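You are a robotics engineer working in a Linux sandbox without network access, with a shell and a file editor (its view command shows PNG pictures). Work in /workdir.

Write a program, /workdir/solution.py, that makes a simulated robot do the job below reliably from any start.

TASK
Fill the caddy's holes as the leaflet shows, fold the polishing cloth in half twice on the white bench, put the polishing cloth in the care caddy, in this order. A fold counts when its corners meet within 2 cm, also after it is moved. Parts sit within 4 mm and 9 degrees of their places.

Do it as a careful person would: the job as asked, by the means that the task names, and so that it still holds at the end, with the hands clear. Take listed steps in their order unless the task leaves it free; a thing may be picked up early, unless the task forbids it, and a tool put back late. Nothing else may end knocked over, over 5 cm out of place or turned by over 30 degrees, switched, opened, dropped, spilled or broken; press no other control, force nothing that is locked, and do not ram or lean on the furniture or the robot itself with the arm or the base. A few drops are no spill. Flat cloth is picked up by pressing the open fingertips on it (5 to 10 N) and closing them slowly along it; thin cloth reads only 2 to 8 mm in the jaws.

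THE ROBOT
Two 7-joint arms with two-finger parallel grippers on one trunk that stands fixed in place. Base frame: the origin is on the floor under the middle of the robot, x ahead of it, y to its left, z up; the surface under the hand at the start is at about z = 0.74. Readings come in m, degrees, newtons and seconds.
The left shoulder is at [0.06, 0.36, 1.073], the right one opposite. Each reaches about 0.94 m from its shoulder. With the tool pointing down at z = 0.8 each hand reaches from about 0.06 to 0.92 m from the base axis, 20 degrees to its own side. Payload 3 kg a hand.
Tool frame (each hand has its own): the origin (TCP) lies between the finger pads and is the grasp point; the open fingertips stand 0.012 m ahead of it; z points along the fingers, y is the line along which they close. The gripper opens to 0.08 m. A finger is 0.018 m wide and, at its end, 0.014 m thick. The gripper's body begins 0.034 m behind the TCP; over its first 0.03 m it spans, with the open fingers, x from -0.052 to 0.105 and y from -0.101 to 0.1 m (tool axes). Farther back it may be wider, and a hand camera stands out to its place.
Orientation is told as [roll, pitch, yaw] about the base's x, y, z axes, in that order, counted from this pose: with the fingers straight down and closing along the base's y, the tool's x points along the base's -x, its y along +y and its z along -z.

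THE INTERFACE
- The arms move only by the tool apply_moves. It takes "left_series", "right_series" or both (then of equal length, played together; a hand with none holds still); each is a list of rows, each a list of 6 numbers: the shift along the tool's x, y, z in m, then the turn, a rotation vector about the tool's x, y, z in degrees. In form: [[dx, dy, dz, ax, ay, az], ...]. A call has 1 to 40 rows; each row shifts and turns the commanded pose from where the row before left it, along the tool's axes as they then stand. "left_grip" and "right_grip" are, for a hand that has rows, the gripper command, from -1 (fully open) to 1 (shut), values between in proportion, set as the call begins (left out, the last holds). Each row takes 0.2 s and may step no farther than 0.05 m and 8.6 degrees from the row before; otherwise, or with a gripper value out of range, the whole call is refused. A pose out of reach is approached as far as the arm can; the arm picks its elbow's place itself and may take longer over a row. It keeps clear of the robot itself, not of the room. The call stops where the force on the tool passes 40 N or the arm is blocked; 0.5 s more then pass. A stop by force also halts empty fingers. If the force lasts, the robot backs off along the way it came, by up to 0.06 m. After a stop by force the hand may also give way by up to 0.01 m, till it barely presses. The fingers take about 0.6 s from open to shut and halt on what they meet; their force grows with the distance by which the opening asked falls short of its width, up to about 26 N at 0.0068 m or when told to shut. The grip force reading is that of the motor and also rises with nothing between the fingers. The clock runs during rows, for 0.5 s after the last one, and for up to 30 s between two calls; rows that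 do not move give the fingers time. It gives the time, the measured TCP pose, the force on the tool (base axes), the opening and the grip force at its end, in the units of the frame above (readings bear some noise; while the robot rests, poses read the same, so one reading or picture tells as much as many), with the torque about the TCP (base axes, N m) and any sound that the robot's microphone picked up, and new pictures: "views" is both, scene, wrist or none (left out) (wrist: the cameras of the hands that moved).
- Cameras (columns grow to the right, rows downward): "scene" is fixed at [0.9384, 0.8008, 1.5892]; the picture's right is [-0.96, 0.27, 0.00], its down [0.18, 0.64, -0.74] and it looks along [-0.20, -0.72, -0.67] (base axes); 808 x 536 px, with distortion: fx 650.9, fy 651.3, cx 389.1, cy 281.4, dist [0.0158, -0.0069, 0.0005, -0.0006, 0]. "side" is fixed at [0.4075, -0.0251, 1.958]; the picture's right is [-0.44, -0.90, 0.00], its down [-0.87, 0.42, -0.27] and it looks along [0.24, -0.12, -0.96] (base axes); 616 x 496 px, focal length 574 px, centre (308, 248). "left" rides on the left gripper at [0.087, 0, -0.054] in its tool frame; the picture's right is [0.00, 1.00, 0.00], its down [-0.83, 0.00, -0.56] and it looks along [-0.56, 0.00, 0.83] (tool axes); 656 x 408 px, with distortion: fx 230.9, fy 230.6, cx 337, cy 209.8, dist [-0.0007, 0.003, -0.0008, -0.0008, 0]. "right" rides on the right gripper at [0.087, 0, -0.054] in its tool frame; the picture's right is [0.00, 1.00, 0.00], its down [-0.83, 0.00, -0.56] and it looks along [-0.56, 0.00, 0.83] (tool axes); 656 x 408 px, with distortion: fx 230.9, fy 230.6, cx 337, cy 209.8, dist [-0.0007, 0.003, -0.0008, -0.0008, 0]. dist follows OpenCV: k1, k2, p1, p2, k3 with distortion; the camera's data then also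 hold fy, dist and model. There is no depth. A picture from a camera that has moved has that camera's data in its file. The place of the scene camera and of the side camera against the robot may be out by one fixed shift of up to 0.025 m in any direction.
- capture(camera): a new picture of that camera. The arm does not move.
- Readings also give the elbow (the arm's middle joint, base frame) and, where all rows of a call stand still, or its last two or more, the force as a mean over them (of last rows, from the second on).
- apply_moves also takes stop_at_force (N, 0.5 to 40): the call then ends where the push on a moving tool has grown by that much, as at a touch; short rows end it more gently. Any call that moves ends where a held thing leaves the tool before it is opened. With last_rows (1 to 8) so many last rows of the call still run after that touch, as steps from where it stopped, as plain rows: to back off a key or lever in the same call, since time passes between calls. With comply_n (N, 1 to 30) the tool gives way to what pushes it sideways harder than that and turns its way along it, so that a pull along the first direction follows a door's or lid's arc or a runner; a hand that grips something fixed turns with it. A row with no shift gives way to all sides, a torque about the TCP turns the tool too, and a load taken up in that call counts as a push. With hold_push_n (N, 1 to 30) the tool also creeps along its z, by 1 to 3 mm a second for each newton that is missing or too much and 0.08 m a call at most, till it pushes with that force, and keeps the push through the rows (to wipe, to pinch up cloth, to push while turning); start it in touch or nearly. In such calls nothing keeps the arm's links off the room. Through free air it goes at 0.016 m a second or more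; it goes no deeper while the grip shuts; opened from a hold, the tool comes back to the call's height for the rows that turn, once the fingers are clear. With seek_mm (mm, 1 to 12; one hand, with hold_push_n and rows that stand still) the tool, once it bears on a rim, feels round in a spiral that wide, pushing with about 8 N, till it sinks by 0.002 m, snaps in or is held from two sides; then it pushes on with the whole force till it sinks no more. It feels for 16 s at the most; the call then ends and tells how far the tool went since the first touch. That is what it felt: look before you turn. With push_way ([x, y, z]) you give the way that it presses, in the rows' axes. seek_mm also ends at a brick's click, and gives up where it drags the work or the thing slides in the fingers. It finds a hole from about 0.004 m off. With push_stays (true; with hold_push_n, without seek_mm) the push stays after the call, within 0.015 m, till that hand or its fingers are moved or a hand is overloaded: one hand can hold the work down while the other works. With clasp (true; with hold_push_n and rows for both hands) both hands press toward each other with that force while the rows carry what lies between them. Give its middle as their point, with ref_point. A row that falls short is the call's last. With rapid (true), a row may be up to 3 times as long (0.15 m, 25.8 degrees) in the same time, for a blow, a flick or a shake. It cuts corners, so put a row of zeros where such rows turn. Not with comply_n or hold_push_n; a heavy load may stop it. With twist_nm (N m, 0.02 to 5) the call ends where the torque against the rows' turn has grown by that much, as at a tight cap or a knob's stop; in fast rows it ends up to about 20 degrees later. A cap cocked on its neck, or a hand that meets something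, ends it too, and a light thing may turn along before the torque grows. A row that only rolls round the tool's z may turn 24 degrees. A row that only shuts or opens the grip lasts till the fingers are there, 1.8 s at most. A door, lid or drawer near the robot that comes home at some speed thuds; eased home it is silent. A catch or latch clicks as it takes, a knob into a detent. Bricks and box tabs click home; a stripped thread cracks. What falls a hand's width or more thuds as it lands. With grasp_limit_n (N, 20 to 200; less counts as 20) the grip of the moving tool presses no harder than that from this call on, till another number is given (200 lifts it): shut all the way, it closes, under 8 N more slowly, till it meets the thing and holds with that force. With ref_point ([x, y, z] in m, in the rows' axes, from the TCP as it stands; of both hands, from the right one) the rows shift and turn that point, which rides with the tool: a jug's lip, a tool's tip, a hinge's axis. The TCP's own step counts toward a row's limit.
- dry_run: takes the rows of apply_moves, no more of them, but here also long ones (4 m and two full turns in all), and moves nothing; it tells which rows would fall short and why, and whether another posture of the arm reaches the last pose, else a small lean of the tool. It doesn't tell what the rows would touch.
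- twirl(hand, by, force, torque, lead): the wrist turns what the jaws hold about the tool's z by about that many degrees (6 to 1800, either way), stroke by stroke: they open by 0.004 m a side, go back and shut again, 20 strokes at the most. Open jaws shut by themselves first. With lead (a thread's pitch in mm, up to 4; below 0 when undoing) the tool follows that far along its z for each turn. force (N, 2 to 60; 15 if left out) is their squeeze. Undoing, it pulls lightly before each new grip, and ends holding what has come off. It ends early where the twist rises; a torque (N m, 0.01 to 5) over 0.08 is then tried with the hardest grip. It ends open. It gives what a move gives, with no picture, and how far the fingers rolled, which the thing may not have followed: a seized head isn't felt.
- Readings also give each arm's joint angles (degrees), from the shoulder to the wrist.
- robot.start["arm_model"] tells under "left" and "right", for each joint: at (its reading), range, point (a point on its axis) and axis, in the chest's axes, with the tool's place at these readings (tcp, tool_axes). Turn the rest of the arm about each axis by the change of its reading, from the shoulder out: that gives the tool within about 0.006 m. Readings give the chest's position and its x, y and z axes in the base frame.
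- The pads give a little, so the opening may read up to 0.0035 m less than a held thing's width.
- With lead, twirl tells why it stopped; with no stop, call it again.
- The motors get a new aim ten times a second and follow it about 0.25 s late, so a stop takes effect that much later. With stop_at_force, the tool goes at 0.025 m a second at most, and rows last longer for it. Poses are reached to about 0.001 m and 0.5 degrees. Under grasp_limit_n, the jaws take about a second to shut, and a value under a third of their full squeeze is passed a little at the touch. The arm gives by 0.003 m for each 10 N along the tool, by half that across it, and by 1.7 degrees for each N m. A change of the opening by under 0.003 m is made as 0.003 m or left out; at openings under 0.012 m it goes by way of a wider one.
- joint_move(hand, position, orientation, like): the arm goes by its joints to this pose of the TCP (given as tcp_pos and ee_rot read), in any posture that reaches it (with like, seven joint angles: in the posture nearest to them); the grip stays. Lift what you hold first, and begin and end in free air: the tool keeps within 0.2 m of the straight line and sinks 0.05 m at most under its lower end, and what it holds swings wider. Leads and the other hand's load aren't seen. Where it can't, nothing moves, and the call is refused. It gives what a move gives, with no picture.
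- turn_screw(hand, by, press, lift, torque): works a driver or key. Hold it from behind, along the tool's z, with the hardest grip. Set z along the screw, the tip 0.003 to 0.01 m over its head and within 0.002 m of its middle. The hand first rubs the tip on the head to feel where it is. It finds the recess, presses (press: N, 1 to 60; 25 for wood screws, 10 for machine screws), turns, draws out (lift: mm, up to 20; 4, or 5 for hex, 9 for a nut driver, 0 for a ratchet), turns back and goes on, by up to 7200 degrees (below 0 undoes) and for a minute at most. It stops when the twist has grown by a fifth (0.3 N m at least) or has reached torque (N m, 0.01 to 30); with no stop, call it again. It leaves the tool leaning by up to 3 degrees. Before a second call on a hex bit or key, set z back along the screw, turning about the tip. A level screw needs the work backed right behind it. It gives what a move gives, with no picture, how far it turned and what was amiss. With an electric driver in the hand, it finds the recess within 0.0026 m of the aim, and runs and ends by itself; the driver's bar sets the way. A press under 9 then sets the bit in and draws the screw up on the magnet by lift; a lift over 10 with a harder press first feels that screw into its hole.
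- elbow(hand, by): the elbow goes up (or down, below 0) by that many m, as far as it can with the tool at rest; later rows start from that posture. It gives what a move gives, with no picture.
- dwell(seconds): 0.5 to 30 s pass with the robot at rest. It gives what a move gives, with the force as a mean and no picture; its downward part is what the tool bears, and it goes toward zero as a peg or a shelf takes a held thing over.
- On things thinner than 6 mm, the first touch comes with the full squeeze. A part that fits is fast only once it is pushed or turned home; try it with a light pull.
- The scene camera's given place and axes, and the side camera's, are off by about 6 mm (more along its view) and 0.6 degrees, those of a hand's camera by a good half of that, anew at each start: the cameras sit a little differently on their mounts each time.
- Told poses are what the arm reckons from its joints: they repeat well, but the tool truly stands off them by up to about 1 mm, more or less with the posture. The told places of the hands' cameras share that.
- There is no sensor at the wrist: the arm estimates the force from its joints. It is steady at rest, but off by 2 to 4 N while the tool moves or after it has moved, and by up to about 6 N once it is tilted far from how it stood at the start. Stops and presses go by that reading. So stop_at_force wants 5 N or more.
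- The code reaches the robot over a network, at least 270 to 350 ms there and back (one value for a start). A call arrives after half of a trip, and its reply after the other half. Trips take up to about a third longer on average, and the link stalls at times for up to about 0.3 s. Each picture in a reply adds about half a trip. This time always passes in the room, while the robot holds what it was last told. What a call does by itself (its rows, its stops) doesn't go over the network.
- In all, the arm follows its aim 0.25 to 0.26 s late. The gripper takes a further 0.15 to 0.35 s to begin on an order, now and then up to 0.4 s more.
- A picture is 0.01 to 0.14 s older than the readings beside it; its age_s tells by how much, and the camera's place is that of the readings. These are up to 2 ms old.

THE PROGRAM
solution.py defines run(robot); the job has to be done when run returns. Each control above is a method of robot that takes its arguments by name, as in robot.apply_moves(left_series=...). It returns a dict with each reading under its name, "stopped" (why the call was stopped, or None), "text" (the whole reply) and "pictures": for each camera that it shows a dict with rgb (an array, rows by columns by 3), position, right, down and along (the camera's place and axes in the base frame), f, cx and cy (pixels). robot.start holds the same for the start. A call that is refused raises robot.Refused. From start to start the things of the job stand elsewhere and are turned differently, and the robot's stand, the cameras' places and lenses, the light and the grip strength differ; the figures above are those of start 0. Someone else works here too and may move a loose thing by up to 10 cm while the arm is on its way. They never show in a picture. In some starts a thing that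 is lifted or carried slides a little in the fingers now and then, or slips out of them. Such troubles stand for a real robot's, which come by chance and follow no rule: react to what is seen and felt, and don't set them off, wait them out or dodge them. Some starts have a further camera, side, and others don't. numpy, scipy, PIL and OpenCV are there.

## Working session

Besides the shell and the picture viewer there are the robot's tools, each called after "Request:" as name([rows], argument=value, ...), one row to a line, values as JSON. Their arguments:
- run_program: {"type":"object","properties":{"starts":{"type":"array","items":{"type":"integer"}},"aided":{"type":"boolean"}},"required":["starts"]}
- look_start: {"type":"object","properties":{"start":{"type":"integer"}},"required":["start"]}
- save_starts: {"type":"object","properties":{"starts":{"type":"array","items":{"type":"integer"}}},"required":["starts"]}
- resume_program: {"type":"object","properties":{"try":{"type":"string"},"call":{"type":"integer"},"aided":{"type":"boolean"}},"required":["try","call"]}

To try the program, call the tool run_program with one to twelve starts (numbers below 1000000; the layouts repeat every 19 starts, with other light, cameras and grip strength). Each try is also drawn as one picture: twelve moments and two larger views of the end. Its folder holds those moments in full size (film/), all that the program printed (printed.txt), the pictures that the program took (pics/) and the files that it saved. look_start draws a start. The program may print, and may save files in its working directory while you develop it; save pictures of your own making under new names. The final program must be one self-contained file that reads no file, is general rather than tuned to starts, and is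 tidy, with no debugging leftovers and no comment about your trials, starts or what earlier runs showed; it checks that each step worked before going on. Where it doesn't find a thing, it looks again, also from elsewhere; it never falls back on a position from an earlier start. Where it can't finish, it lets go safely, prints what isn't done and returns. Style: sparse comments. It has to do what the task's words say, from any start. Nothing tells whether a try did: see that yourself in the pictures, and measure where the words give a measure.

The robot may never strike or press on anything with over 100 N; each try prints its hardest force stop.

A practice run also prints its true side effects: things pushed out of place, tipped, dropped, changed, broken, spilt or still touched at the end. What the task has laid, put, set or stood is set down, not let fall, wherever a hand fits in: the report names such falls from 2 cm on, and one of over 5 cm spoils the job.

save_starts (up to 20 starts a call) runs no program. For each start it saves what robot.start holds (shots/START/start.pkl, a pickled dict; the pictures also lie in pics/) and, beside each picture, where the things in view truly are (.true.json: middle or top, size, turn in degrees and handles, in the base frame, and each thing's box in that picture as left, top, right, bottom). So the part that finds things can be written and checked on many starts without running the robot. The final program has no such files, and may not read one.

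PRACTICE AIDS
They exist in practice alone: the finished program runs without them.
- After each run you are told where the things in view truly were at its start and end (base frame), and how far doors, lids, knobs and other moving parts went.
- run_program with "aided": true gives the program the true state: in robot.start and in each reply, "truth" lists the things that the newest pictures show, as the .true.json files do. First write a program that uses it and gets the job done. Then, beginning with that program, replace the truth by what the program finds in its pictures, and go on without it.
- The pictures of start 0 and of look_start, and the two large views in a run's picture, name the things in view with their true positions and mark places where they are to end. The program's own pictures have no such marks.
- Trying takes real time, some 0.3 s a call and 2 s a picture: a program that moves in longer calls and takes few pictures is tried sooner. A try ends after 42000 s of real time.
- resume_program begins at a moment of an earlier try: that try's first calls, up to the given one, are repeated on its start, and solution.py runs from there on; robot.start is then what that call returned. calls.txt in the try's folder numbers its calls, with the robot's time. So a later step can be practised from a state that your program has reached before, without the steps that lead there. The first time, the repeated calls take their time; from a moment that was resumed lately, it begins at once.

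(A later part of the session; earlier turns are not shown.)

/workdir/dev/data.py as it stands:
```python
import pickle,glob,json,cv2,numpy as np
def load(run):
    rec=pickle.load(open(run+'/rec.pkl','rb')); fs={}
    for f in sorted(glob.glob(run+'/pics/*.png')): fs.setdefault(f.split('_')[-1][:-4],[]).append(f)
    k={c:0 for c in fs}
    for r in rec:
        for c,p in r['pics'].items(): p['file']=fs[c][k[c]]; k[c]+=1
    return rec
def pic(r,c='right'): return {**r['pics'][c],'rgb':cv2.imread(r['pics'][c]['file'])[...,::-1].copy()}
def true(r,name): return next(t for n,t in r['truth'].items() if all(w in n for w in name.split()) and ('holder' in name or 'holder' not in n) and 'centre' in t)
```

```bash
cd /workdir; ls; ls src dev; wc -l src/*.py dev/*.py
```

```text
dev
pics
runs
shots
solution.py
src
start0
v
dev:
base.py
cl.py
cl2.py
col.py
data.py
dbg.py
e10.py
e11.py
e12.py
e13.py
e14.py
e15.py
e16.py
e2.py
e3.py
e4.py
e5.py
e6.py
e7.py
e8.py
e9.py
edge.py
fake.py
geo.py
kin.py
lay.py
mont.py
ov.py
p1.py
p2.py
prof.py
rep.sh
sh2.py
show.py
t1.py
v1.py
v2.py
v3.py
v4.py
v5.py
v6.py
wave.py

src:
a_head.py
b2_parts.py
b_view.py
c_arms.py
    80 src/a_head.py
   199 src/b2_parts.py
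   150 src/b_view.py
    93 src/c_arms.py
    61 dev/base.py
    92 dev/cl.py
    27 dev/cl2.py
    33 dev/col.py
    10 dev/data.py
    20 dev/dbg.py
    28 dev/e10.py
    34 dev/e11.py
    52 dev/e12.py
    33 dev/e13.py
    82 dev/e14.py
    98 dev/e15.py
    25 dev/e16.py
    21 dev/e2.py
    16 dev/e3.py
    32 dev/e4.py
    36 dev/e5.py
    21 dev/e6.py
    38 dev/e7.py
    36 dev/e8.py
    18 dev/e9.py
    19 dev/edge.py
    26 dev/fake.py
    22 dev/geo.py
    41 dev/kin.py
    13 dev/lay.py
    18 dev/mont.py
    10 dev/ov.py
    87 dev/p1.py
    94 dev/p2.py
    12 dev/prof.py
    15 dev/sh2.py
     9 dev/show.py
    10 dev/t1.py
    23 dev/v1.py
    11 dev/v2.py
    28 dev/v3.py
    28 dev/v4.py
    10 dev/v5.py
     5 dev/v6.py
    21 dev/wave.py
  1837 total
```

```bash
cd /workdir; cat src/a_head.py src/b_view.py
```

```text
"""Fill the care caddy, fold the polishing cloth twice and lay it in the caddy's tray."""
from collections import namedtuple

import cv2
import numpy as np
from scipy import ndimage
from scipy.optimize import least_squares
from scipy.spatial.transform import Rotation as Rot

X, Y, Z = np.eye(3)
DOWN = np.diag([-1.0, 1.0, -1.0])
HANDS = ("left", "right")
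SHOULDER = {"left": np.array([0.06, 0.36, 1.073]), "right": np.array([0.06, -0.36, 1.073])}
BENCH, TRAY, SOCKET, RIM = 0.740, 0.746, 0.748, 0.7745
TIP = 0.012
LEAFLET_SLOPE = 0.635

# Lengths in mm. hole: place along the row and radius; hold: grip height and width;
# bands: from, to, radius and colour.
Kind = namedtuple("Kind", "hole hold bands")
KINDS = {
    "polish bottle": Kind((99, 22.1), (110, 24), [(0, 50.3, 21, "blue"), (50.3, 80.8, 21, "label"),
                                                  (80.8, 88, 20.8, "blue"), (100.3, 117, 11.8, "white")]),
    "oil bottle": Kind((44, 18.1), (95, 24), [(0, 34.8, 17, "brown"), (42.3, 65.5, 17, "label"),
                                              (65.5, 74, 16.8, "brown"), (85.8, 102, 11.9, "black")]),
    "marker": Kind((2, 10.2), (80, 19), [(0, 60, 9, "grey"), (60, 96, 9.2, "black")]),
    "brush": Kind((-34, 8.2), (77, 15), [(0, 71, 6.9, "green"), (87.6, 102.3, 7.3, "cream")]),
    "red crayon": Kind((-70, 11.2), (51, 20), [(0, 58, 10, "red"), (58, 72, 8.4, "black")]),
    "yellow crayon": Kind((-108, 11.2), (51, 20), [(0, 58, 10, "yellow"), (58, 72, 8.4, "tan")]),
}


class Trouble(Exception):
    pass


def unit(v):
    return v / np.maximum(np.linalg.norm(v, axis=-1, keepdims=True), 1e-9)


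def norm(v):
    return np.linalg.norm(v, axis=-1)


def at(p, z):
    return np.array([p[0], p[1], z])


def heading(deg):
    a = np.radians(deg)
    return np.stack([np.cos(a), np.sin(a), 0 * a], -1)


def bearing(v):
    return np.degrees(np.arctan2(v[1], v[0]))


def wrap(deg):
    return (deg + 180) % 360 - 180


def about(axis, deg):
    return Rot.from_rotvec(unit(axis) * np.radians(deg)).as_matrix()


def ori(yaw, lean=0.0):
    """Tool axes; a positive lean tips the fingers away from the camera's side."""
    return Rot.from_euler("yz", [-lean, yaw], degrees=True).as_matrix() @ DOWN


def angle_between(a, b):
    return np.degrees(Rot.from_matrix(a.T @ b).magnitude())


def height(name):
    return KINDS[name].bands[-1][1] / 1000


def radius(name):
    return KINDS[name].bands[0][2] / 1000


# Mean and spread of log(red/green), log(blue/green) and log brightness, against the bench's white.
COLOURS = {
    "blue": (-0.45, 0.55, -0.2, 0.25, 0.25, 0.7), "brown": (0.40, -0.28, -0.75, 0.14, 0.17, 0.55),
    "black": (0.02, 0.02, -1.7, 0.14, 0.15, 0.65), "label": (0.01, -0.01, 0.0, 0.08, 0.09, 0.45),
    "white": (0.0, 0.02, 0.1, 0.07, 0.08, 0.4), "grey": (0.02, 0.0, -0.35, 0.07, 0.08, 0.35),
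    "green": (-0.58, -0.43, -0.65, 0.25, 0.18, 0.55), "cream": (0.12, -0.22, 0.0, 0.07, 0.10, 0.35),
    "red": (0.92, -0.1, -0.4, 0.28, 0.2, 0.6), "yellow": (0.23, -1.1, -0.1, 0.14, 0.33, 0.55),
    "tan": (0.26, -0.43, -0.2, 0.08, 0.13, 0.4), "hole": (0.31, -0.44, -1.5, 0.16, 0.25, 0.65),
}


def grid(*axes):
    return np.stack(np.meshgrid(*axes, indexing="ij"), -1)


def sample(image, uv):
    flat = uv.reshape(-1, 2).astype(np.float32)
    padded = np.resize(flat, (-(-len(flat) // 1024), 1024, 2))
    values = cv2.remap(image, padded, None, cv2.INTER_LINEAR)
    return values.reshape(-1, *image.shape[2:])[:len(flat)].reshape(uv.shape[:-1] + image.shape[2:])


class View:
    """A picture with its camera; `fix` is that camera's mounting error, shared between its views."""

    def __init__(self, picture, fix, tool=None, opening=0.08):
        self.fix, self.tool, self.cache = fix, tool, {}
        self.given = np.array(picture["position"], float)
        self.axes = Rot.from_matrix(np.array([picture[k] for k in ("right", "down", "along")]).T).as_matrix()
        self.f = np.array([picture["f"], picture.get("fy", picture["f"])])
        self.middle = np.array([picture["cx"], picture["cy"]])
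        self.dist = np.array(picture.get("dist", np.zeros(5)), float)
        rgb = picture["rgb"].astype(np.float32)
        self.free = np.zeros(rgb.shape[:2], np.float32)
        self.free[3:-3, 3:-3] = 1
        if tool is not None:
            for side in (-1, 1):
                corners = [[x, side * (opening / 2 + y), z] for x in (-0.011, 0.011)
                           for y, z in ((-0.001, 0.013), (0.016, 0.013), (-0.001, -0.012), (0.004, -0.05), (0.032, -0.05))]
                outline = cv2.convexHull(self.project(tool[0] + corners @ tool[1].T).astype(np.int32))
                cv2.fillConvexPoly(self.free, outline, 0)
        spots = self.project(grid(np.arange(0.3, 1.0, 0.008), np.arange(-0.5, 0.5, 0.008), [BENCH]))
        seen = sample(rgb, spots)[self.sees(spots)]
        seen = seen[seen.max(1) < 1.38 * seen.min(1)]
        white = np.median(seen[seen[:, 1] >= np.percentile(seen[:, 1], 40)], 0) if len(seen) > 30 else np.full(3, 160)
        self.rgb = (rgb / white).astype(np.float32)
        log = np.log(cv2.GaussianBlur(self.rgb, (0, 0), 0.6) + 0.04)
        self.tone = np.dstack([log[..., 0] - log[..., 1], log[..., 2] - log[..., 1], log.max(2)])

    def place(self, fix=None):
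        fix = self.fix if fix is None else fix
        return self.given + self.axes @ fix[:3], self.axes @ Rot.from_rotvec(fix[3:]).as_matrix()

    def project(self, points, fix=None):
        eye, axes = self.place(fix)
        q = (points - eye) @ axes
        x, y = (np.clip(q[..., i] / np.maximum(q[..., 2], 1e-4), -2.5, 2.5) for i in (0, 1))
        k1, k2, p1, p2, k3 = self.dist
        r2 = x * x + y * y
        k = 1 + r2 * (k1 + r2 * (k2 + r2 * k3))
        bent = [x * k + 2 * p1 * x * y + p2 * (r2 + 2 * x * x), y * k + 2 * p2 * x * y + p1 * (r2 + 2 * y * y)]
        return np.where(q[..., 2:] > 0.01, np.stack(bent, -1) * self.f + self.middle, -99)

    def rays(self, uv):
        flat = cv2.undistortPoints(((uv - self.middle) / self.f).reshape(-1, 1, 2), np.eye(3), self.dist)[:, 0]
        return unit(np.c_[flat, np.ones(len(flat))] @ self.place()[1].T)

    def sees(self, uv):
        return sample(self.free, uv) > 0.99

    def like(self, colour):
        if colour not in self.cache:
            mean, spread = np.float32(COLOURS[colour]).reshape(2, 3)
            self.cache[colour] = np.exp(-0.25 * (((self.tone - mean) / spread) ** 2).sum(2)) * self.free
        return self.cache[colour]


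def from_above(views, image_of, points):
    """Mean of an image over the views that see each point, and the number of those views."""
    total, count = 0, 0
    for view in views:
        uv = view.project(points)
        seen = view.sees(uv)
        total, count = total + sample(image_of(view), uv) * seen, count + seen
    return (total / np.maximum(count, 1)).astype(np.float32), count


def hole_place(caddy, name, z=RIM):
    """The caddy's pose is x, y and the bearing from its middle to the row of holes."""
    return at(caddy, z) + heading(caddy[2]) * 0.1023 + heading(caddy[2] + 90) * KINDS[name].hole[0] / 1000


def rough_caddy(views, empty):
    cell = 0.003
    points = grid(np.arange(0.15, 1.1, cell), np.arange(-0.8, 0.3, cell), [RIM])[:, :, 0]
    wood, count = from_above(views, lambda v: v.like("tan"), points)
    dark = from_above(views, lambda v: v.like("hole"), points)[0]
    wood, dark = (wood + dark - 0.5) * (count > 0), (dark - wood) * (count > 0)
    span = np.arange(-60, 61) * cell
    local = grid(span, span, [0.0])[:, :, 0]
    best = (-np.inf, None)
    for yaw in np.arange(-180, 180, 2.0):
        beyond = np.maximum(abs(local @ heading(yaw)) - 0.133, abs(local @ heading(yaw + 90)) - 0.13)
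        inside, outside = (beyond < 0) & (beyond > -0.02), (beyond > 0.008) & (beyond < 0.025)
        score = cv2.filter2D(wood.astype(np.float32), -1, np.float32(inside / inside.sum() - outside / outside.sum()))
        holes = np.zeros(beyond.shape, np.float32)
        for name in empty:
            gap = norm(local - hole_place((0, 0, yaw), name, 0)) - KINDS[name].hole[1] / 1000
            disc, ring = gap < -0.001, (gap > 0.002) & (gap < 0.008)
            holes += (disc / disc.sum() - ring / ring.sum()) / (len(empty) + 2)
        score += cv2.filter2D(dark.astype(np.float32), -1, holes)
        i = np.unravel_index(score.argmax(), score.shape)
        best = max(best, (score[i], [*points[i][:2], yaw]), key=lambda b: b[0])
    return np.array(best[1]) if best[0] > 0.3 else None


def spot_hole(view, guess, r, within):
    """Pixel of the middle of an empty hole near the guess, or None."""
    around = heading(np.arange(0, 360, 10.0))
    eye = view.place()[0]
    if eye[2] - RIM < 0.45 * norm(eye - guess):
        return None
    lip = 1.2 * norm(eye - guess) / view.f[0]
    for reach in (within, within / 4, within / 16):
        span = np.linspace(-reach, reach, 13)
        tries = guess + grid(span, span, [0.0]).reshape(-1, 1, 3)
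        inner, outer = (view.project(tries + around * (r + d)) for d in (-lip, lip))
        step = np.clip(sample(view.tone, outer)[..., 2] - sample(view.tone, inner)[..., 2], -0.3, 0.7)
        step *= np.minimum(2 * sample(view.like("tan"), view.project(tries + around * (r + 2 * lip))), 1)
        i = step.mean(1).argmax()
        guess = tries[i, 0]
    return view.project(guess) if (step[i] > 0.12).mean() > 0.7 and view.sees(inner[i]).mean() > 0.8 else None


def fit_caddy(sightings, caddy, fix=None):
    """Caddy pose from hole sightings (view, name, pixel); with `fix`, the camera's mounting too."""
    def misses(x):
        mount = x[3:] if fix is not None else None
        seen = [(v.project(hole_place(x, n), mount) - uv) / (0.3 + 0.12 / norm(v.given - hole_place(x, n)))
                for v, n, uv in sightings]
        return np.concatenate(seen + [[(x[2] - caddy[2]) / 2], x[3:] / np.repeat([0.004, 0.007], 3)[:len(x) - 3]])

    start = np.r_[caddy, [] if fix is None else fix]
    x = least_squares(misses, start, loss="soft_l1", x_scale=np.where(np.arange(len(start)) == 2, 1, 0.004)).x
    DBG.res = misses(x)[:2 * len(sightings)]  #D
    if fix is not None:
        fix[:] = x[3:]
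    return x[:3]
```

```bash
cd /workdir; cat src/b2_parts.py src/c_arms.py dev/dbg.py
```

```text
def side_frame(view, feet, axes):
    eye = view.place()[0] - feet
    toward = unit(eye - (eye * axes).sum(-1, keepdims=True) * axes)
    return eye, toward, np.cross(axes, toward)


def colour_fit(view, name, feet, axes):
    """How well the colours match a part at each pose (foot, axis), and the share of it in view."""
    marks = []
    for lo, hi, r, colour in KINDS[name].bands:
        pale = colour in ("label", "white", "grey")
        for h in np.linspace(lo, hi, 5 if hi - lo > 30 else 3)[1:-1]:
            for side in (-1, 1):
                marks.append((h, 0.82 * r, 0.57 * r * side, colour, 0.35 if pale else 1.0))
                marks += [] if pale else [(h, 0, (1.15 * r + 4) * side, colour, -0.6)]
    marks += [(hi, 0.4 * r * side, 0, colour, 0.7 if pale else 2.0) for side in (-1, 1)]
    h, front, aside, colours, weight = (np.array(column) for column in zip(*marks))
    eye, toward, across = side_frame(view, feet, axes)
    uv = view.project(feet[:, None] + np.c_[h, front, aside] / 1000 @ np.stack([axes, toward, across], 1))
    facing = (unit(eye - axes * hi / 2000) * axes).sum(1, keepdims=True)
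    weight = weight * np.where(h == hi, np.maximum(facing, 0) ** 3, np.minimum(3 * (1 - facing ** 2) + 0.1, 1))
    match = sum((sample(view.like(c), uv[:, colours == c]) * weight[:, colours == c]).sum(1) for c in set(colours))
    share = np.maximum(weight, 0)
    return match / share.sum(1), (view.sees(uv) * share).sum(1) / share.sum(1)


def outline_fit(view, name, feet, axes, blur):
    """Contrast across the part's outline and band edges; blur is the half step in pixels."""
    bands = KINDS[name].bands
    eye, toward, across = side_frame(view, feet, axes)
    along = (eye * axes).sum(-1)
    total = count = 0
    for lo, hi, r, colour in bands:
        r, last = r / 1000, hi == bands[-1][1]
        cos = np.minimum(r / np.maximum((eye * toward).sum(-1), 1e-6), 1)[:, None]
        points, ways = [], []
        for side in (-1, 1):
            out = toward * cos + side * across * np.sqrt(1 - cos ** 2)
            for h in np.linspace(lo, hi, 2 + max(2, int(hi - lo) // 8))[1:-1]:
                points.append(feet + axes * h / 1000 + out * r)
                ways.append(out)
        for h, sign in ((lo, -1), (hi, 1)):
            open_end = (last if sign > 0 else lo == 0) & (sign * (along - h / 1000) > 0)
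            if len(bands) > 2 and h == bands[2][1]:
                continue
            for turn in np.linspace(-1.1, 1.1, 7):
                out = np.where(open_end[:, None], -1, 1) * toward * np.cos(turn) + across * np.sin(turn)
                points.append(feet + axes * h / 1000 + out * r)
                ways.append(np.where(open_end[:, None], out, sign * axes))
        points, ways = np.stack(points, 1), np.stack(ways, 1)
        uv = view.project(points)
        step = unit(view.project(points + ways * 0.001) - uv) * blur
        contrast = norm(sample(view.rgb, uv + step) - sample(view.rgb, uv - step))
        inside = sample(view.like(colour), uv - step * (1 + 1 / blur))
        total = total + (contrast / (contrast + 0.4) * np.sqrt(inside) * view.sees(uv + step)).sum(1)
        count += uv.shape[1]
    return total / count


def climb(score, start, spread, rounds=7, count=120):
    """Seek the best score near the start by ever narrower random tries."""
    rng = np.random.default_rng(0)
    best, scale = np.array(start, float), 1.0
    for _ in range(rounds):
        tries = best + rng.normal(size=(count, len(best))) * spread * scale
        tries[0] = best
        scores = score(tries, scale)
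        best, scale = tries[np.argsort(scores)[-max(3, count // 20):]].mean(0), scale * 0.6
    return best


def agreement(views, name, feet, axes, outlined=True):
    match, seen = np.sum([colour_fit(v, name, feet, axes) for v in views], 0)
    if outlined:
        match = 0.5 * match + sum(outline_fit(v, name, feet, axes, 1.5) for v in views)
    return match / (seen + 0.3)


def refine_part(views, name, foot, axis, within=0.004):
    """Best pose near the given one, and how well it agrees with the views."""
    upright = axis[2] > 0.99
    half = height(name) / 2
    side = X if upright else unit(np.cross(Z, axis))

    def poses(x):
        if upright:
            return np.c_[x, np.full(len(x), foot[2])], np.tile(Z, (len(x), 1))
        axes = unit(axis + (side * x[:, 3:4] + np.cross(axis, side) * x[:, 4:5]) / half)
        return x[:, :3] - axes * half, axes

    def score(x, scale):
        feet, axes = poses(x)
        sunk = np.maximum(BENCH + radius(name) * norm(axes[:, :2]) - np.minimum(feet[:, 2], (feet + axes * half)[:, 2]), 0)
        return sum(outline_fit(v, name, feet, axes, max(1.0, 0.7 * within * scale * v.f[0] / norm(v.given - foot)))
                   + 0.2 * scale * colour_fit(v, name, feet, axes)[0] for v in views) - 50 * sunk

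    start = foot[:2] if upright else np.r_[foot + axis * half, 0, 0]
    feet, axes = poses(climb(score, start, within, *((7, 60) if upright else (9, 250)))[None])
    quality = agreement(views, name, feet, axes)[0]
    axis = unit(at(axes[0], 0)) if abs(axes[0, 2]) < 0.14 else axes[0]
    return feet[0] + (axes[0] - axis) * half, axis, quality


def seek_part(views, name, box, lying=False, taken=np.zeros((0, 4))):
    """Best pose of a part within the box (x0, x1, y0, y1) that is not inside the taken balls."""
    step = 0.006 if lying else 0.004
    spots = grid(np.arange(box[0], box[1], step), np.arange(box[2], box[3], step), [0.0]).reshape(-1, 3)
    lo, hi, _, colour = KINDS[name].bands[int(name == "marker")]
    band = (lo + hi) / 2000
    if lying:
        levels = [spots + Z * (BENCH + radius(name) + dz) for dz in (0.0, 0.012, 0.03)]
        middles = np.vstack([s[np.argsort(from_above(views, lambda v: v.like(colour), s)[0])[-120:]] for s in levels])
        ways = unit(np.vstack([heading(np.arange(0, 360, 10.0)) + Z * rise for rise in (0, -0.28, 0.28)]))
        axes = np.tile(ways, (len(middles), 1))
        feet = np.repeat(middles, len(ways), 0) - axes * band
        keep = np.minimum(feet[:, 2], feet[:, 2] + axes[:, 2] * height(name)) > BENCH + radius(name) - 0.008
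    else:
        feet = spots + Z * (TRAY if name in ("marker", "brush") else BENCH)
        axes = np.tile(Z, (len(feet), 1))
        keep = from_above(views, lambda v: v.like(colour), feet + Z * band)[0] > 0.1
    for ball in taken:
        keep &= norm(feet + axes * band - ball[:3]) > ball[3] + 0.005
    feet, axes = feet[keep], axes[keep]
    if not len(feet):
        return None, None, 0.0
    best = np.argsort(agreement(views, name, feet, axes, outlined=False))[-1500:]
    feet, axes = feet[best], axes[best]
    scores = agreement(views, name, feet, axes)
    found = []
    for _ in range(4):
        i = scores.argmax()
        found.append(refine_part(views, name, feet[i], axes[i], step * 0.8))
        scores[(norm(feet - feet[i]) < 0.02) & (axes @ axes[i] > 0.9)] = -1
    DBG.alt = sorted(round(float(f[2]), 2) for f in found)  #D
    return max(found, key=lambda f: f[2])


def part_balls(name, foot, axis):
    return np.array([[*(foot + axis * h / 1000), r / 1000] for lo, hi, r, _ in KINDS[name].bands
                     for h in np.linspace(lo + min(r, 4), hi - 0.6 * r, 1 + int((hi - lo) / 8))])


def slab_balls(middle, a, b, r=0.002):
    u, v = (np.linspace(-1, 1, int(norm(side) / 0.007) + 2) for side in (a, b))
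    points = middle + grid(u, v).reshape(-1, 2) @ [a, b]
    return np.c_[points, np.full(len(points), r)]


def find_leaflet(views):
    """Balls covering the leaflet's sloping face, from features matched between the views."""
    sift, matcher, marks, points = cv2.SIFT_create(contrastThreshold=0.02), cv2.BFMatcher(), [], []
    for view in views:
        grey = np.uint8(np.clip(view.rgb.mean(2) * 170, 0, 255))
        keys, codes = sift.detectAndCompute(grey, np.uint8(view.free))
        marks.append((view.place()[0], view.rays(np.array([k.pt for k in keys])), codes))
    for i, (a, rays_a, codes_a) in enumerate(marks):
        for b, rays_b, codes_b in marks[:i]:
            for m, second in matcher.knnMatch(codes_a, codes_b, k=2):
                u, v = rays_a[m.queryIdx], rays_b[m.trainIdx]
                if m.distance < 0.85 * second.distance and u @ v < 0.995:
                    s, t = np.linalg.lstsq(np.c_[u, -v], b - a, rcond=None)[0]
                    if min(s, t) > 0.05 and norm(a + s * u - b - t * v) < 0.003:
                        points.append(a + s * u)
    points = np.reshape(points, (-1, 3))
    points = points[(abs(points - [0.95, 0, 0.885]) < [0.3, 0.55, 0.125]).all(1)]
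    best = []
    for yaw in np.arange(-30, 30.1, 1.0):
        feet = points @ heading(yaw) - (points[:, 2] - BENCH) * LEAFLET_SLOPE
        for foot in feet:
            best = max(best, points[abs(feet - foot) < 0.004], key=len)
            if len(best) == (abs(feet - foot) < 0.004).sum():
                ahead, offset = heading(yaw), foot
    if len(best) < 12:
        return None
    left = np.cross(Z, ahead)
    lo, hi = np.percentile(best @ left, [3, 97])
    DBG.leaf = (len(best), len(points), bearing(ahead), ahead * offset + left * (lo + hi) / 2, hi - lo, np.linalg.lstsq(np.c_[best[:, 2], best @ left, np.ones(len(best))], best @ ahead, rcond=None)[0][0])  #D
    rise = (ahead * LEAFLET_SLOPE + Z) * 0.1325
    return slab_balls(at(ahead * offset + left * (lo + hi) / 2, BENCH) + rise, rise, left * max(0.43 - (hi - lo) / 2, 0.23), 0.004)


def find_edge(views, around):
    """x of the white bench's near edge."""
    xs, ys = np.arange(0.17, 0.66, 0.001), np.arange(-0.25, 0.25, 0.01) + around
    points, found = grid(xs, ys, [BENCH])[:, :, 0], []
    for view in views:
        uv = view.project(points)
        light = sample(view.rgb, uv).min(2)
        step = np.roll(light, -2, 0) - np.roll(light, 2, 0)
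        lit = ndimage.minimum_filter1d(sample(view.like("white"), uv), 9, axis=0)
        for j, y in enumerate(ys):
            peaks = np.flatnonzero((step[:, j] > 0.15) & (np.roll(lit[:, j], -9) > 0.4) & np.roll(view.sees(uv[:, j]), 6)
                                   & (step[:, j] == ndimage.maximum_filter1d(step[:, j], 11)))
            found += [(xs[i - 4:i + 5] @ step[i - 4:i + 5, j] / step[i - 4:i + 5, j].sum(), y) for i in peaks if 4 < i < len(xs) - 12]
    found = np.reshape(found, (-1, 2))
    close = max((found[abs(found[:, 0] - x) < 0.004] for x in found[:, 0]), key=len, default=[])
    return np.median(close[:, 0]) if len(close) >= 12 else None


class Arms:
    """Absolute poses on top of the robot's relative rows."""

    def __init__(self, robot):
        self.robot, self.reading = robot, robot.start

    def pose(self, hand):
        turn = Rot.from_euler("xyz", self.reading[hand + "_ee_rot"], degrees=True)
        return np.array(self.reading[hand + "_tcp_pos"]), turn.as_matrix() @ DOWN

    def width(self, hand):
        return self.reading[hand + "_grip_width"]

    def rows(self, ways, step, turn):
        now = {h: self.pose(h) for h in ways}
        rows = {h: [] for h in ways}
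        for goals in zip(*ways.values()):
            legs = {h: (p - now[h][0], Rot.from_matrix(now[h][1].T @ R).as_rotvec()) for h, (p, R) in zip(ways, goals)}
            n = max(1, *(int(np.ceil(max(norm(s) / step, np.degrees(norm(w)) / turn))) for s, w in legs.values()))
            for h, (shift, w) in legs.items():
                for i in range(n):
                    axes = now[h][1] @ Rot.from_rotvec(w * i / n).as_matrix()
                    rows[h].append([*(shift @ axes / n).tolist(), *(np.degrees(w) / n).tolist()])
            now = dict(zip(ways, goals))
        return rows

    def play(self, rows, grip=None, **options):
        if grip is not None:
            for h in rows:
                options[h + "_grip"] = float(np.clip(1 - (grip[h] if isinstance(grip, dict) else grip) / 0.04, -1, 1))
        for i in range(0, len(next(iter(rows.values()))), 40):
            self.reading = self.robot.apply_moves(**{h + "_series": r[i:i + 40] for h, r in rows.items()}, **options)
            DBG.call(self.reading, rows)  #D
            if self.reading["stopped"]:
                return False
        return True

    def follow(self, ways, step=0.04, turn=8.0, **options):
        """Move through the poses; tell whether the last one was reached."""
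        done = self.play(self.rows(ways, step, turn), **options)
        return done and all(self.near(h, way[-1]) for h, way in ways.items())

    def near(self, hand, goal, within=0.005):
        p, R = self.pose(hand)
        return norm(p - goal[0]) < within and angle_between(R, goal[1]) < 4

    def go(self, hand, p, R, **options):
        return self.follow({hand: [(p, R)]}, **options)

    def shift(self, hands, by, **options):
        return self.follow({h: [(self.pose(h)[0] + by, self.pose(h)[1])] for h in hands}, **options)

    def rest(self, hands, count, **options):
        return self.play({h: [[0.0] * 6] * count for h in hands}, **options)

    def reaches(self, hand, way):
        rows = self.rows({hand: way}, 0.3, 45.0)[hand]
        try:
            return "every row is in reach" in self.robot.dry_run(**{hand + "_series": rows})["text"]
        except self.robot.Refused:
            return False


def hand_gap(p, R, opening, balls):
    """Distance from the hand to the bench and to the balls (x, y, z, radius)."""
    w = opening / 2
    low = np.array([[-0.010, w, -0.012], [-0.011, w, -0.04], [-0.052, -1, -0.11], [-0.07, -1, -0.28]])
    high = np.array([[0.010, w + 0.016, TIP], [0.011, w + 0.028, -0.012], [0.105, 0.101, -0.034], [0.07, 0.07, -0.11]])
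    q = (balls[:, :3] - p) @ R
    q[:, 1] = abs(q[:, 1])
    gap = norm(np.maximum(np.maximum(low - q[:, None], q[:, None] - high), 0)).min(1) - balls[:, 3]
    drop = np.minimum(low[2] * R[2], high[2] * R[2])
    return min(gap.min(), p[2] + drop[0] + drop[2] - 0.101 * abs(R[2, 1]) - BENCH)


def ease(hand, p, R):
    """How far (m, roughly) a pose is from the arm's full stretch, full fold and straight wrist."""
    z = R[:, 2]
    out = p - 0.21 * z - SHOULDER[hand]
    wrist = out - 0.088 * unit(out - (out @ z) * z)
    span = norm(wrist)
    if span > 0.719:
        return 0.719 - span
    bend = np.arccos(np.clip((span ** 2 + 0.393 ** 2 - 0.327 ** 2) / (2 * span * 0.393), -1, 1)) - 0.21
    forearm = about(np.cross(Z, wrist), np.degrees(bend)) @ unit(wrist)
    return min(0.719 - span, span - 0.2, 0.1 * np.arccos(np.clip(forearm @ z, -1, 1)))


def yaw_range(hand, p):
    ahead = bearing(p - SHOULDER[hand])
    return ahead - 105, ahead + 195


import os, pickle, time, traceback  #D
np.set_printoptions(precision=4, suppress=True, linewidth=200)  #D
def L(*a): print(*a, file=open('log.txt', 'a'))  #D
def mm(v): return np.round(np.asarray(v) * 1000, 1).tolist()  #D
class DBG:  #D
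    T = {}; rec = []; tag = ''  #D
    @staticmethod  #D
    def see(r):  #D
        for t in r.get('truth') or []: DBG.T[t['name'] + ('T' if 'top' in t else '')] = t  #D
        if r.get('pictures'):  #D
            DBG.rec.append({'tag': DBG.tag, 'truth': dict(DBG.T), 'seen': [t['name'] for t in r.get('truth') or []], 'pics': {c: {k: v for k, v in p.items() if k != 'rgb'} for c, p in r['pictures'].items()}, **{k: v for k, v in r.items() if k.startswith(('left_', 'right_'))}})  #D
            pickle.dump(DBG.rec, open('rec.pkl', 'wb'))  #D
    @staticmethod  #D
    def call(r, rows):  #D
        DBG.see(r)  #D
        for h in rows: L(' ', DBG.tag, h[0], r[h + '_tcp_pos'], r[h + '_ee_rot'], 'F', r[h + '_contact_force'], 'w', r[h + '_grip_width'], r['clock'], 'J', np.round(r[h + '_joint angles']).astype(int).tolist(), '!! ' + r['stopped'] if r['stopped'] else '', [l for l in r['text'].split('\n') if 'sound' in l or 'heard' in l] or '')  #D
    @staticmethod  #D
    def true(name): return next(t for n, t in DBG.T.items() if all(w in n for w in name.split()) and ('holder' in name or 'holder' not in n) and 'centre' in t)  #D
```

```bash
cd /workdir; cat dev/p2.py; cat dev/v1.py
```

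```text
def stick(foot, axis, name):
    return np.array([[*(foot + axis * h / 1000), r / 1000] for a, b, r, _ in KINDS[name].bands
                     for h in np.linspace(a + min(r, 4), b - r * 0.6, 1 + int((b - a) / 8))])
def slab(c, yaw, sx, sy, top):
    u, v = np.meshgrid(np.linspace(-sx/2, sx/2, int(sx/.015)+2), np.linspace(-sy/2, sy/2, int(sy/.015)+2))
    return np.c_[at(c, top) + u.reshape(-1, 1) * heading(yaw) + v.reshape(-1, 1) * heading(yaw + 90), np.full(u.size, .001)]
def foot(name):
    t = DBG.true(name); return at(t['centre'], t['foot_top_z'][0])
def hole(name):
    t = DBG.true('caddy'); return at(t['centre'], 0.748) + heading(t['yaw'] + 90) * 0.1035 + heading(t['yaw']) * KINDS[name].hole[0] / -1000
def balls(skip=None):
    c, h = DBG.true('caddy'), DBG.true('holder')
    o = [stick(foot(n), Z, n) for n in KINDS if n != skip] + [slab(c['centre'], c['yaw'], .26, .27, RIM), slab(h['centre'], h['yaw'], .036, .164, .76)]
    return np.vstack(o + [DBG.leaf])
def plan(arms, name):
    kind = KINDS[name]; others = balls(name); f, g = foot(name), hole(name); hold = kind.hold[0] / 1000; w = kind.hold[1] / 1000
    yaw0 = arms.yaw; out = []
    for lean in (0, -12, 12, -24, 24, -36, 32):
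        ends = []
        for p, op in ((f + Z * hold, w + 0.022), (g + Z * hold, w + 0.012)):
            lo, hi = yaw_range('right', p); e = []; near = others[norm(others[:, :3] - p) < 0.3]
            for yaw in np.arange(np.ceil(lo / 10) * 10, hi, 10):
                R = ori(yaw, lean); k = min(ease('right', p, R), ease('right', p + Z * .12, R))
                if k < 0.008: continue
                gap = hand_gap(p, R, op, near)
                e.append((min(gap, .018) + .3 * min(k, .05), yaw, gap, k))
            ends.append(e)
        out += [(a[0] + b[0] + min(a[2], b[2], .008) * 3 - 1e-4 * abs(lean) - 2e-5 * (abs(a[1] - b[1]) + .5 * abs(a[1] - yaw0)), lean, a, b) for a in ends[0] for b in ends[1]]
    out.sort(key=lambda o: -o[0])
    for s, lean, a, b in out[:400:8]:
        p, q = f + Z * hold, g + Z * hold; p0 = arms.pose('right')[0]
        way = sweep(p0, (yaw0, arms.lean), at(p, .95), (a[1], lean)) + [(p, ori(a[1], lean))] + sweep(at(p, .97), (a[1], lean), at(q, .97), (b[1], lean)) + [(q, ori(b[1], lean))]
        if arms.reaches('right', way):
            L('# plan', name, lean, a[1], b[1], 'gap', mm([a[2], b[2]]), 'ease', mm([a[3], b[3]])); return lean, a[1], b[1]
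        L('# no reach', lean, a[1], b[1])
    raise Trouble(name)
def sweep(p, a, q, b, deg=45, dist=1):
    n = int(max(abs(b[0] - a[0]) / deg, norm(q - p) / dist)) + 1
    return [(p + (q - p) * u, ori(a[0] + (b[0] - a[0]) * u, a[1] + (b[1] - a[1]) * u)) for u in np.linspace(0, 1, n + 1)]
def travel(arms, q, yaw, lean, name=None, **k):
    p, R = arms.pose('right'); others = balls(name)
    for z in np.arange(0.86, 1.08, 0.01):
        mid = sweep(at(p, max(z, p[2]) if name else max(z, min(p[2], q[2]))), (arms.yaw, arms.lean), at(q, max(z, q[2])), (yaw, lean), 10, 0.015)
        ok = all(hand_gap(a, B, .05, others) > 0.018 for a, B in mid)
        if ok and name:
            ok = all((norm(stick(a - Z * KINDS[name].hold[0] / 1000, Z, name)[:, None, :3] - others[:, :3]) - others[:, 3]).min() > radius(name) + .012 for a, B in mid)
        if ok: break
    way = sweep(mid[0][0], (arms.yaw, arms.lean), mid[-1][0], (yaw, lean))
    if way[0][0][2] < p[2]: way = sweep(p, (arms.yaw, arms.lean), mid[-1][0], (yaw, lean))
    arms.yaw, arms.lean = yaw, lean
    return arms.follow({'right': way + [(q, ori(yaw, lean))] * 3}, **k)
def run(robot):
    try: main(robot)
    except Exception: L('!! crash', traceback.format_exc())
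def main(robot):
    arms = Arms(robot); DBG.tag = 'start'; DBG.see(robot.start); arms.yaw = arms.lean = 0; H = ['right']
    pl = np.array([.5, .48, 1.06]); DBG.tag = 'survey'
    arms.follow({'left': [(pl, ori(-60))] * 3, 'right': [(np.array([.62, -.02, 1.04]), ori(-65, -5))] * 3}, views='both'); arms.lean = -5; arms.yaw = -65
    for p, yaw, lean in [((.66, 0, 1.04), 0, -5), ((.66, -.3, 1.04), 0, -5), ((.66, -.26, 1.04), 90, -5), ((.7, -.2, 1.05), 170, -5)]:
        arms.follow({'right': sweep(arms.pose('right')[0], (arms.yaw, arms.lean), np.array(p), (yaw, lean))[1:] + [(np.array(p), ori(yaw, lean))] * 2}, views='wrist'); arms.yaw, arms.lean = yaw, lean
    lf = [t for n, t in DBG.T.items() if 'leaf' in n]
    c, yaw = (np.array(lf[0]['centre']), lf[0]['yaw'] + 90) if lf else (np.array([max(foot(n)[0] for n in KINDS) + .14, -.05, 0]), 0)
    L('# leaflet', bool(lf), c, yaw)
    DBG.leaf = np.array([[*(at(c, BENCH) + heading(yaw) * (-.097 + .19 * u) + Z * .265 * u + heading(yaw + 90) * v), .002] for u in np.linspace(0, 1, 18) for v in np.linspace(-.21, .21, 22)])
    for name, kind in KINDS.items():
        hold, w = kind.hold[0] / 1000, kind.hold[1] / 1000
        for attempt in range(3):
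            f = foot(name); lean, y1, y2 = plan(arms, name)
            DBG.tag = 'hover ' + name; travel(arms, at(f, max(.895, f[2] + hold + .06)), y1, lean, grip=w + .022, views='wrist')
            if norm(foot(name) - f) < .004: break
            L('# moved', name, mm(foot(name) - f))
        R = ori(y1, lean); f = foot(name)
        DBG.tag = 'down ' + name; arms.go('right', f + Z * hold, R, step=.02)
        arms.rest(H, 1, grip=0, views='wrist'); DBG.tag = 'lift ' + name
        arms.shift(H, Z * .03, step=.012); no = int(os.getcwd().split('start')[-1]); i = list(KINDS).index(name)
        if no >= 203 and i == no % 6:
            DBG.tag = 'drop ' + name; arms.go('right', arms.pose('right')[0] - Y * 0, about(R[:, 1], 25 if lean < 5 else -25) @ R); arms.rest(H, 8, grip=.08); arms.go('right', at(f, .95), R); DBG.tag = 'lying ' + name
            for d, yaw in (((-.06, -.08), 0), ((-.06, .08), 0), ((-.04, -.04), 90)): travel(arms, at(f[:2] + d, .98), yaw, -5, views='wrist')
            continue
        g = hole(name); R = ori(y2, lean); DBG.tag = 'carry ' + name
        if not travel(arms, at(g + heading(y2) * .03, .872 + hold), y2, lean, name, views='wrist') and arms.width('right') < .005: L('# lost', name); arms.rest(H, 5, views='both'); continue
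        t = DBG.true(name); L('# inhand', name, mm(t['centre'] - arms.pose('right')[0] + Z * (hold - height(name) / 2)), t['tilt'], 'hole moved', mm(hole(name) - g))
        g = hole(name); DBG.tag = 'over ' + name; e = heading(y2 + 45 * ((no + i) % 8)) * .0027
        arms.follow({'right': [(at(g + e, .872 + hold), R)] + [(at(g + e, RIM + .025 + hold), R)] * 3}, step=.025, views='wrist')
        DBG.tag = 'in ' + name; arms.go('right', g + e + Z * (hold - .003), R, step=.005, stop_at_force=6)
        d = arms.pose('right')[0] - g - Z * hold; L('# depth', name, lean, mm(d))
        if d[2] > .015:
            DBG.tag = 'seek ' + name; t0 = arms.reading['clock']; arms.rest(H, 3, hold_push_n=8, seek_mm=4, push_way=(-R[2]).tolist(), views='wrist')
            L('# seek', name, mm(arms.pose('right')[0] - g - Z * hold), DBG.true(name)['tilt'], round(arms.reading['clock'] - t0), '' if no > 200 else arms.reading['text'][:500].replace(chr(10), ' '))
        arms.rest(H, 1, grip=w + .012); DBG.tag = 'up ' + name; arms.go('right', at(g, .91), R, step=.025, views='wrist')
        t = DBG.true(name); L('# end', name, mm(foot(name) - g), t['tilt'], mm(hole(name) - g))
    DBG.tag = 'end'; travel(arms, np.array([.55, 0, 1.04]), 60, -5, grip=.08, views='both')
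import sys,time; sys.path.insert(0,'/workdir/dev')
from data import *
exec(''.join(open('/workdir/'+f).read() for f in ['src/a_head.py','dev/dbg.py','src/b_view.py']))
def tool(r,h='right'): return np.array(r[h+'_tcp_pos']),Rot.from_euler('xyz',r[h+'_ee_rot'],degrees=True).as_matrix()@DOWN
def mk(r,fix,h='right'): return View(pic(r,h),fix,tool(r,h),r[h+'_grip_width'])
def calib(rec):
    fix=np.zeros(6); V=[mk(r,fix) for r in rec if r['tag'] in('start','survey')]
    c=rough_caddy(V,list(KINDS)); c0=c
    for within in (.008,.003):
        S=[(v,n,spot_hole(v,hole_place(c,n),k.hole[1]/1000,within)) for v in V for n,k in KINDS.items()]; S=[s for s in S if s[2] is not None]
        c=fit_caddy(S,c,fix)
    return fix,V,c,c0,S
if __name__=='__main__':
  for run in sys.argv[1:]:
    rec=load(run); t0=time.time(); fix,V,c,c0,S=calib(rec); t=true(rec[5],'caddy')
    print(run[-3:],mm(c0[:2]-t['centre'][:2]),mm(c[:2]-t['centre'][:2]),round(wrap(c[2]-90-t['yaw']),1),len(S),'rms %.2f'%DBG.res.std(),mm(fix),'%.1fs'%(time.time()-t0))
    empty=list(KINDS); out=[]
    for r in rec[6:]:
        if r['tag'].startswith('carry') and r['right_grip_width']>.005:
            n=r['tag'][6:]; v=mk(r,fix); g=hole_place(c,n); uv=spot_hole(v,g,KINDS[n].hole[1]/1000,.004)
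            if uv is None: out.append(None); continue
            d=v.rays(uv)[0]; e=v.place()[0]; out.append(mm((e+d*(RIM-e[2])/d[2]-g)[:2]))
    print('    ',out)
```

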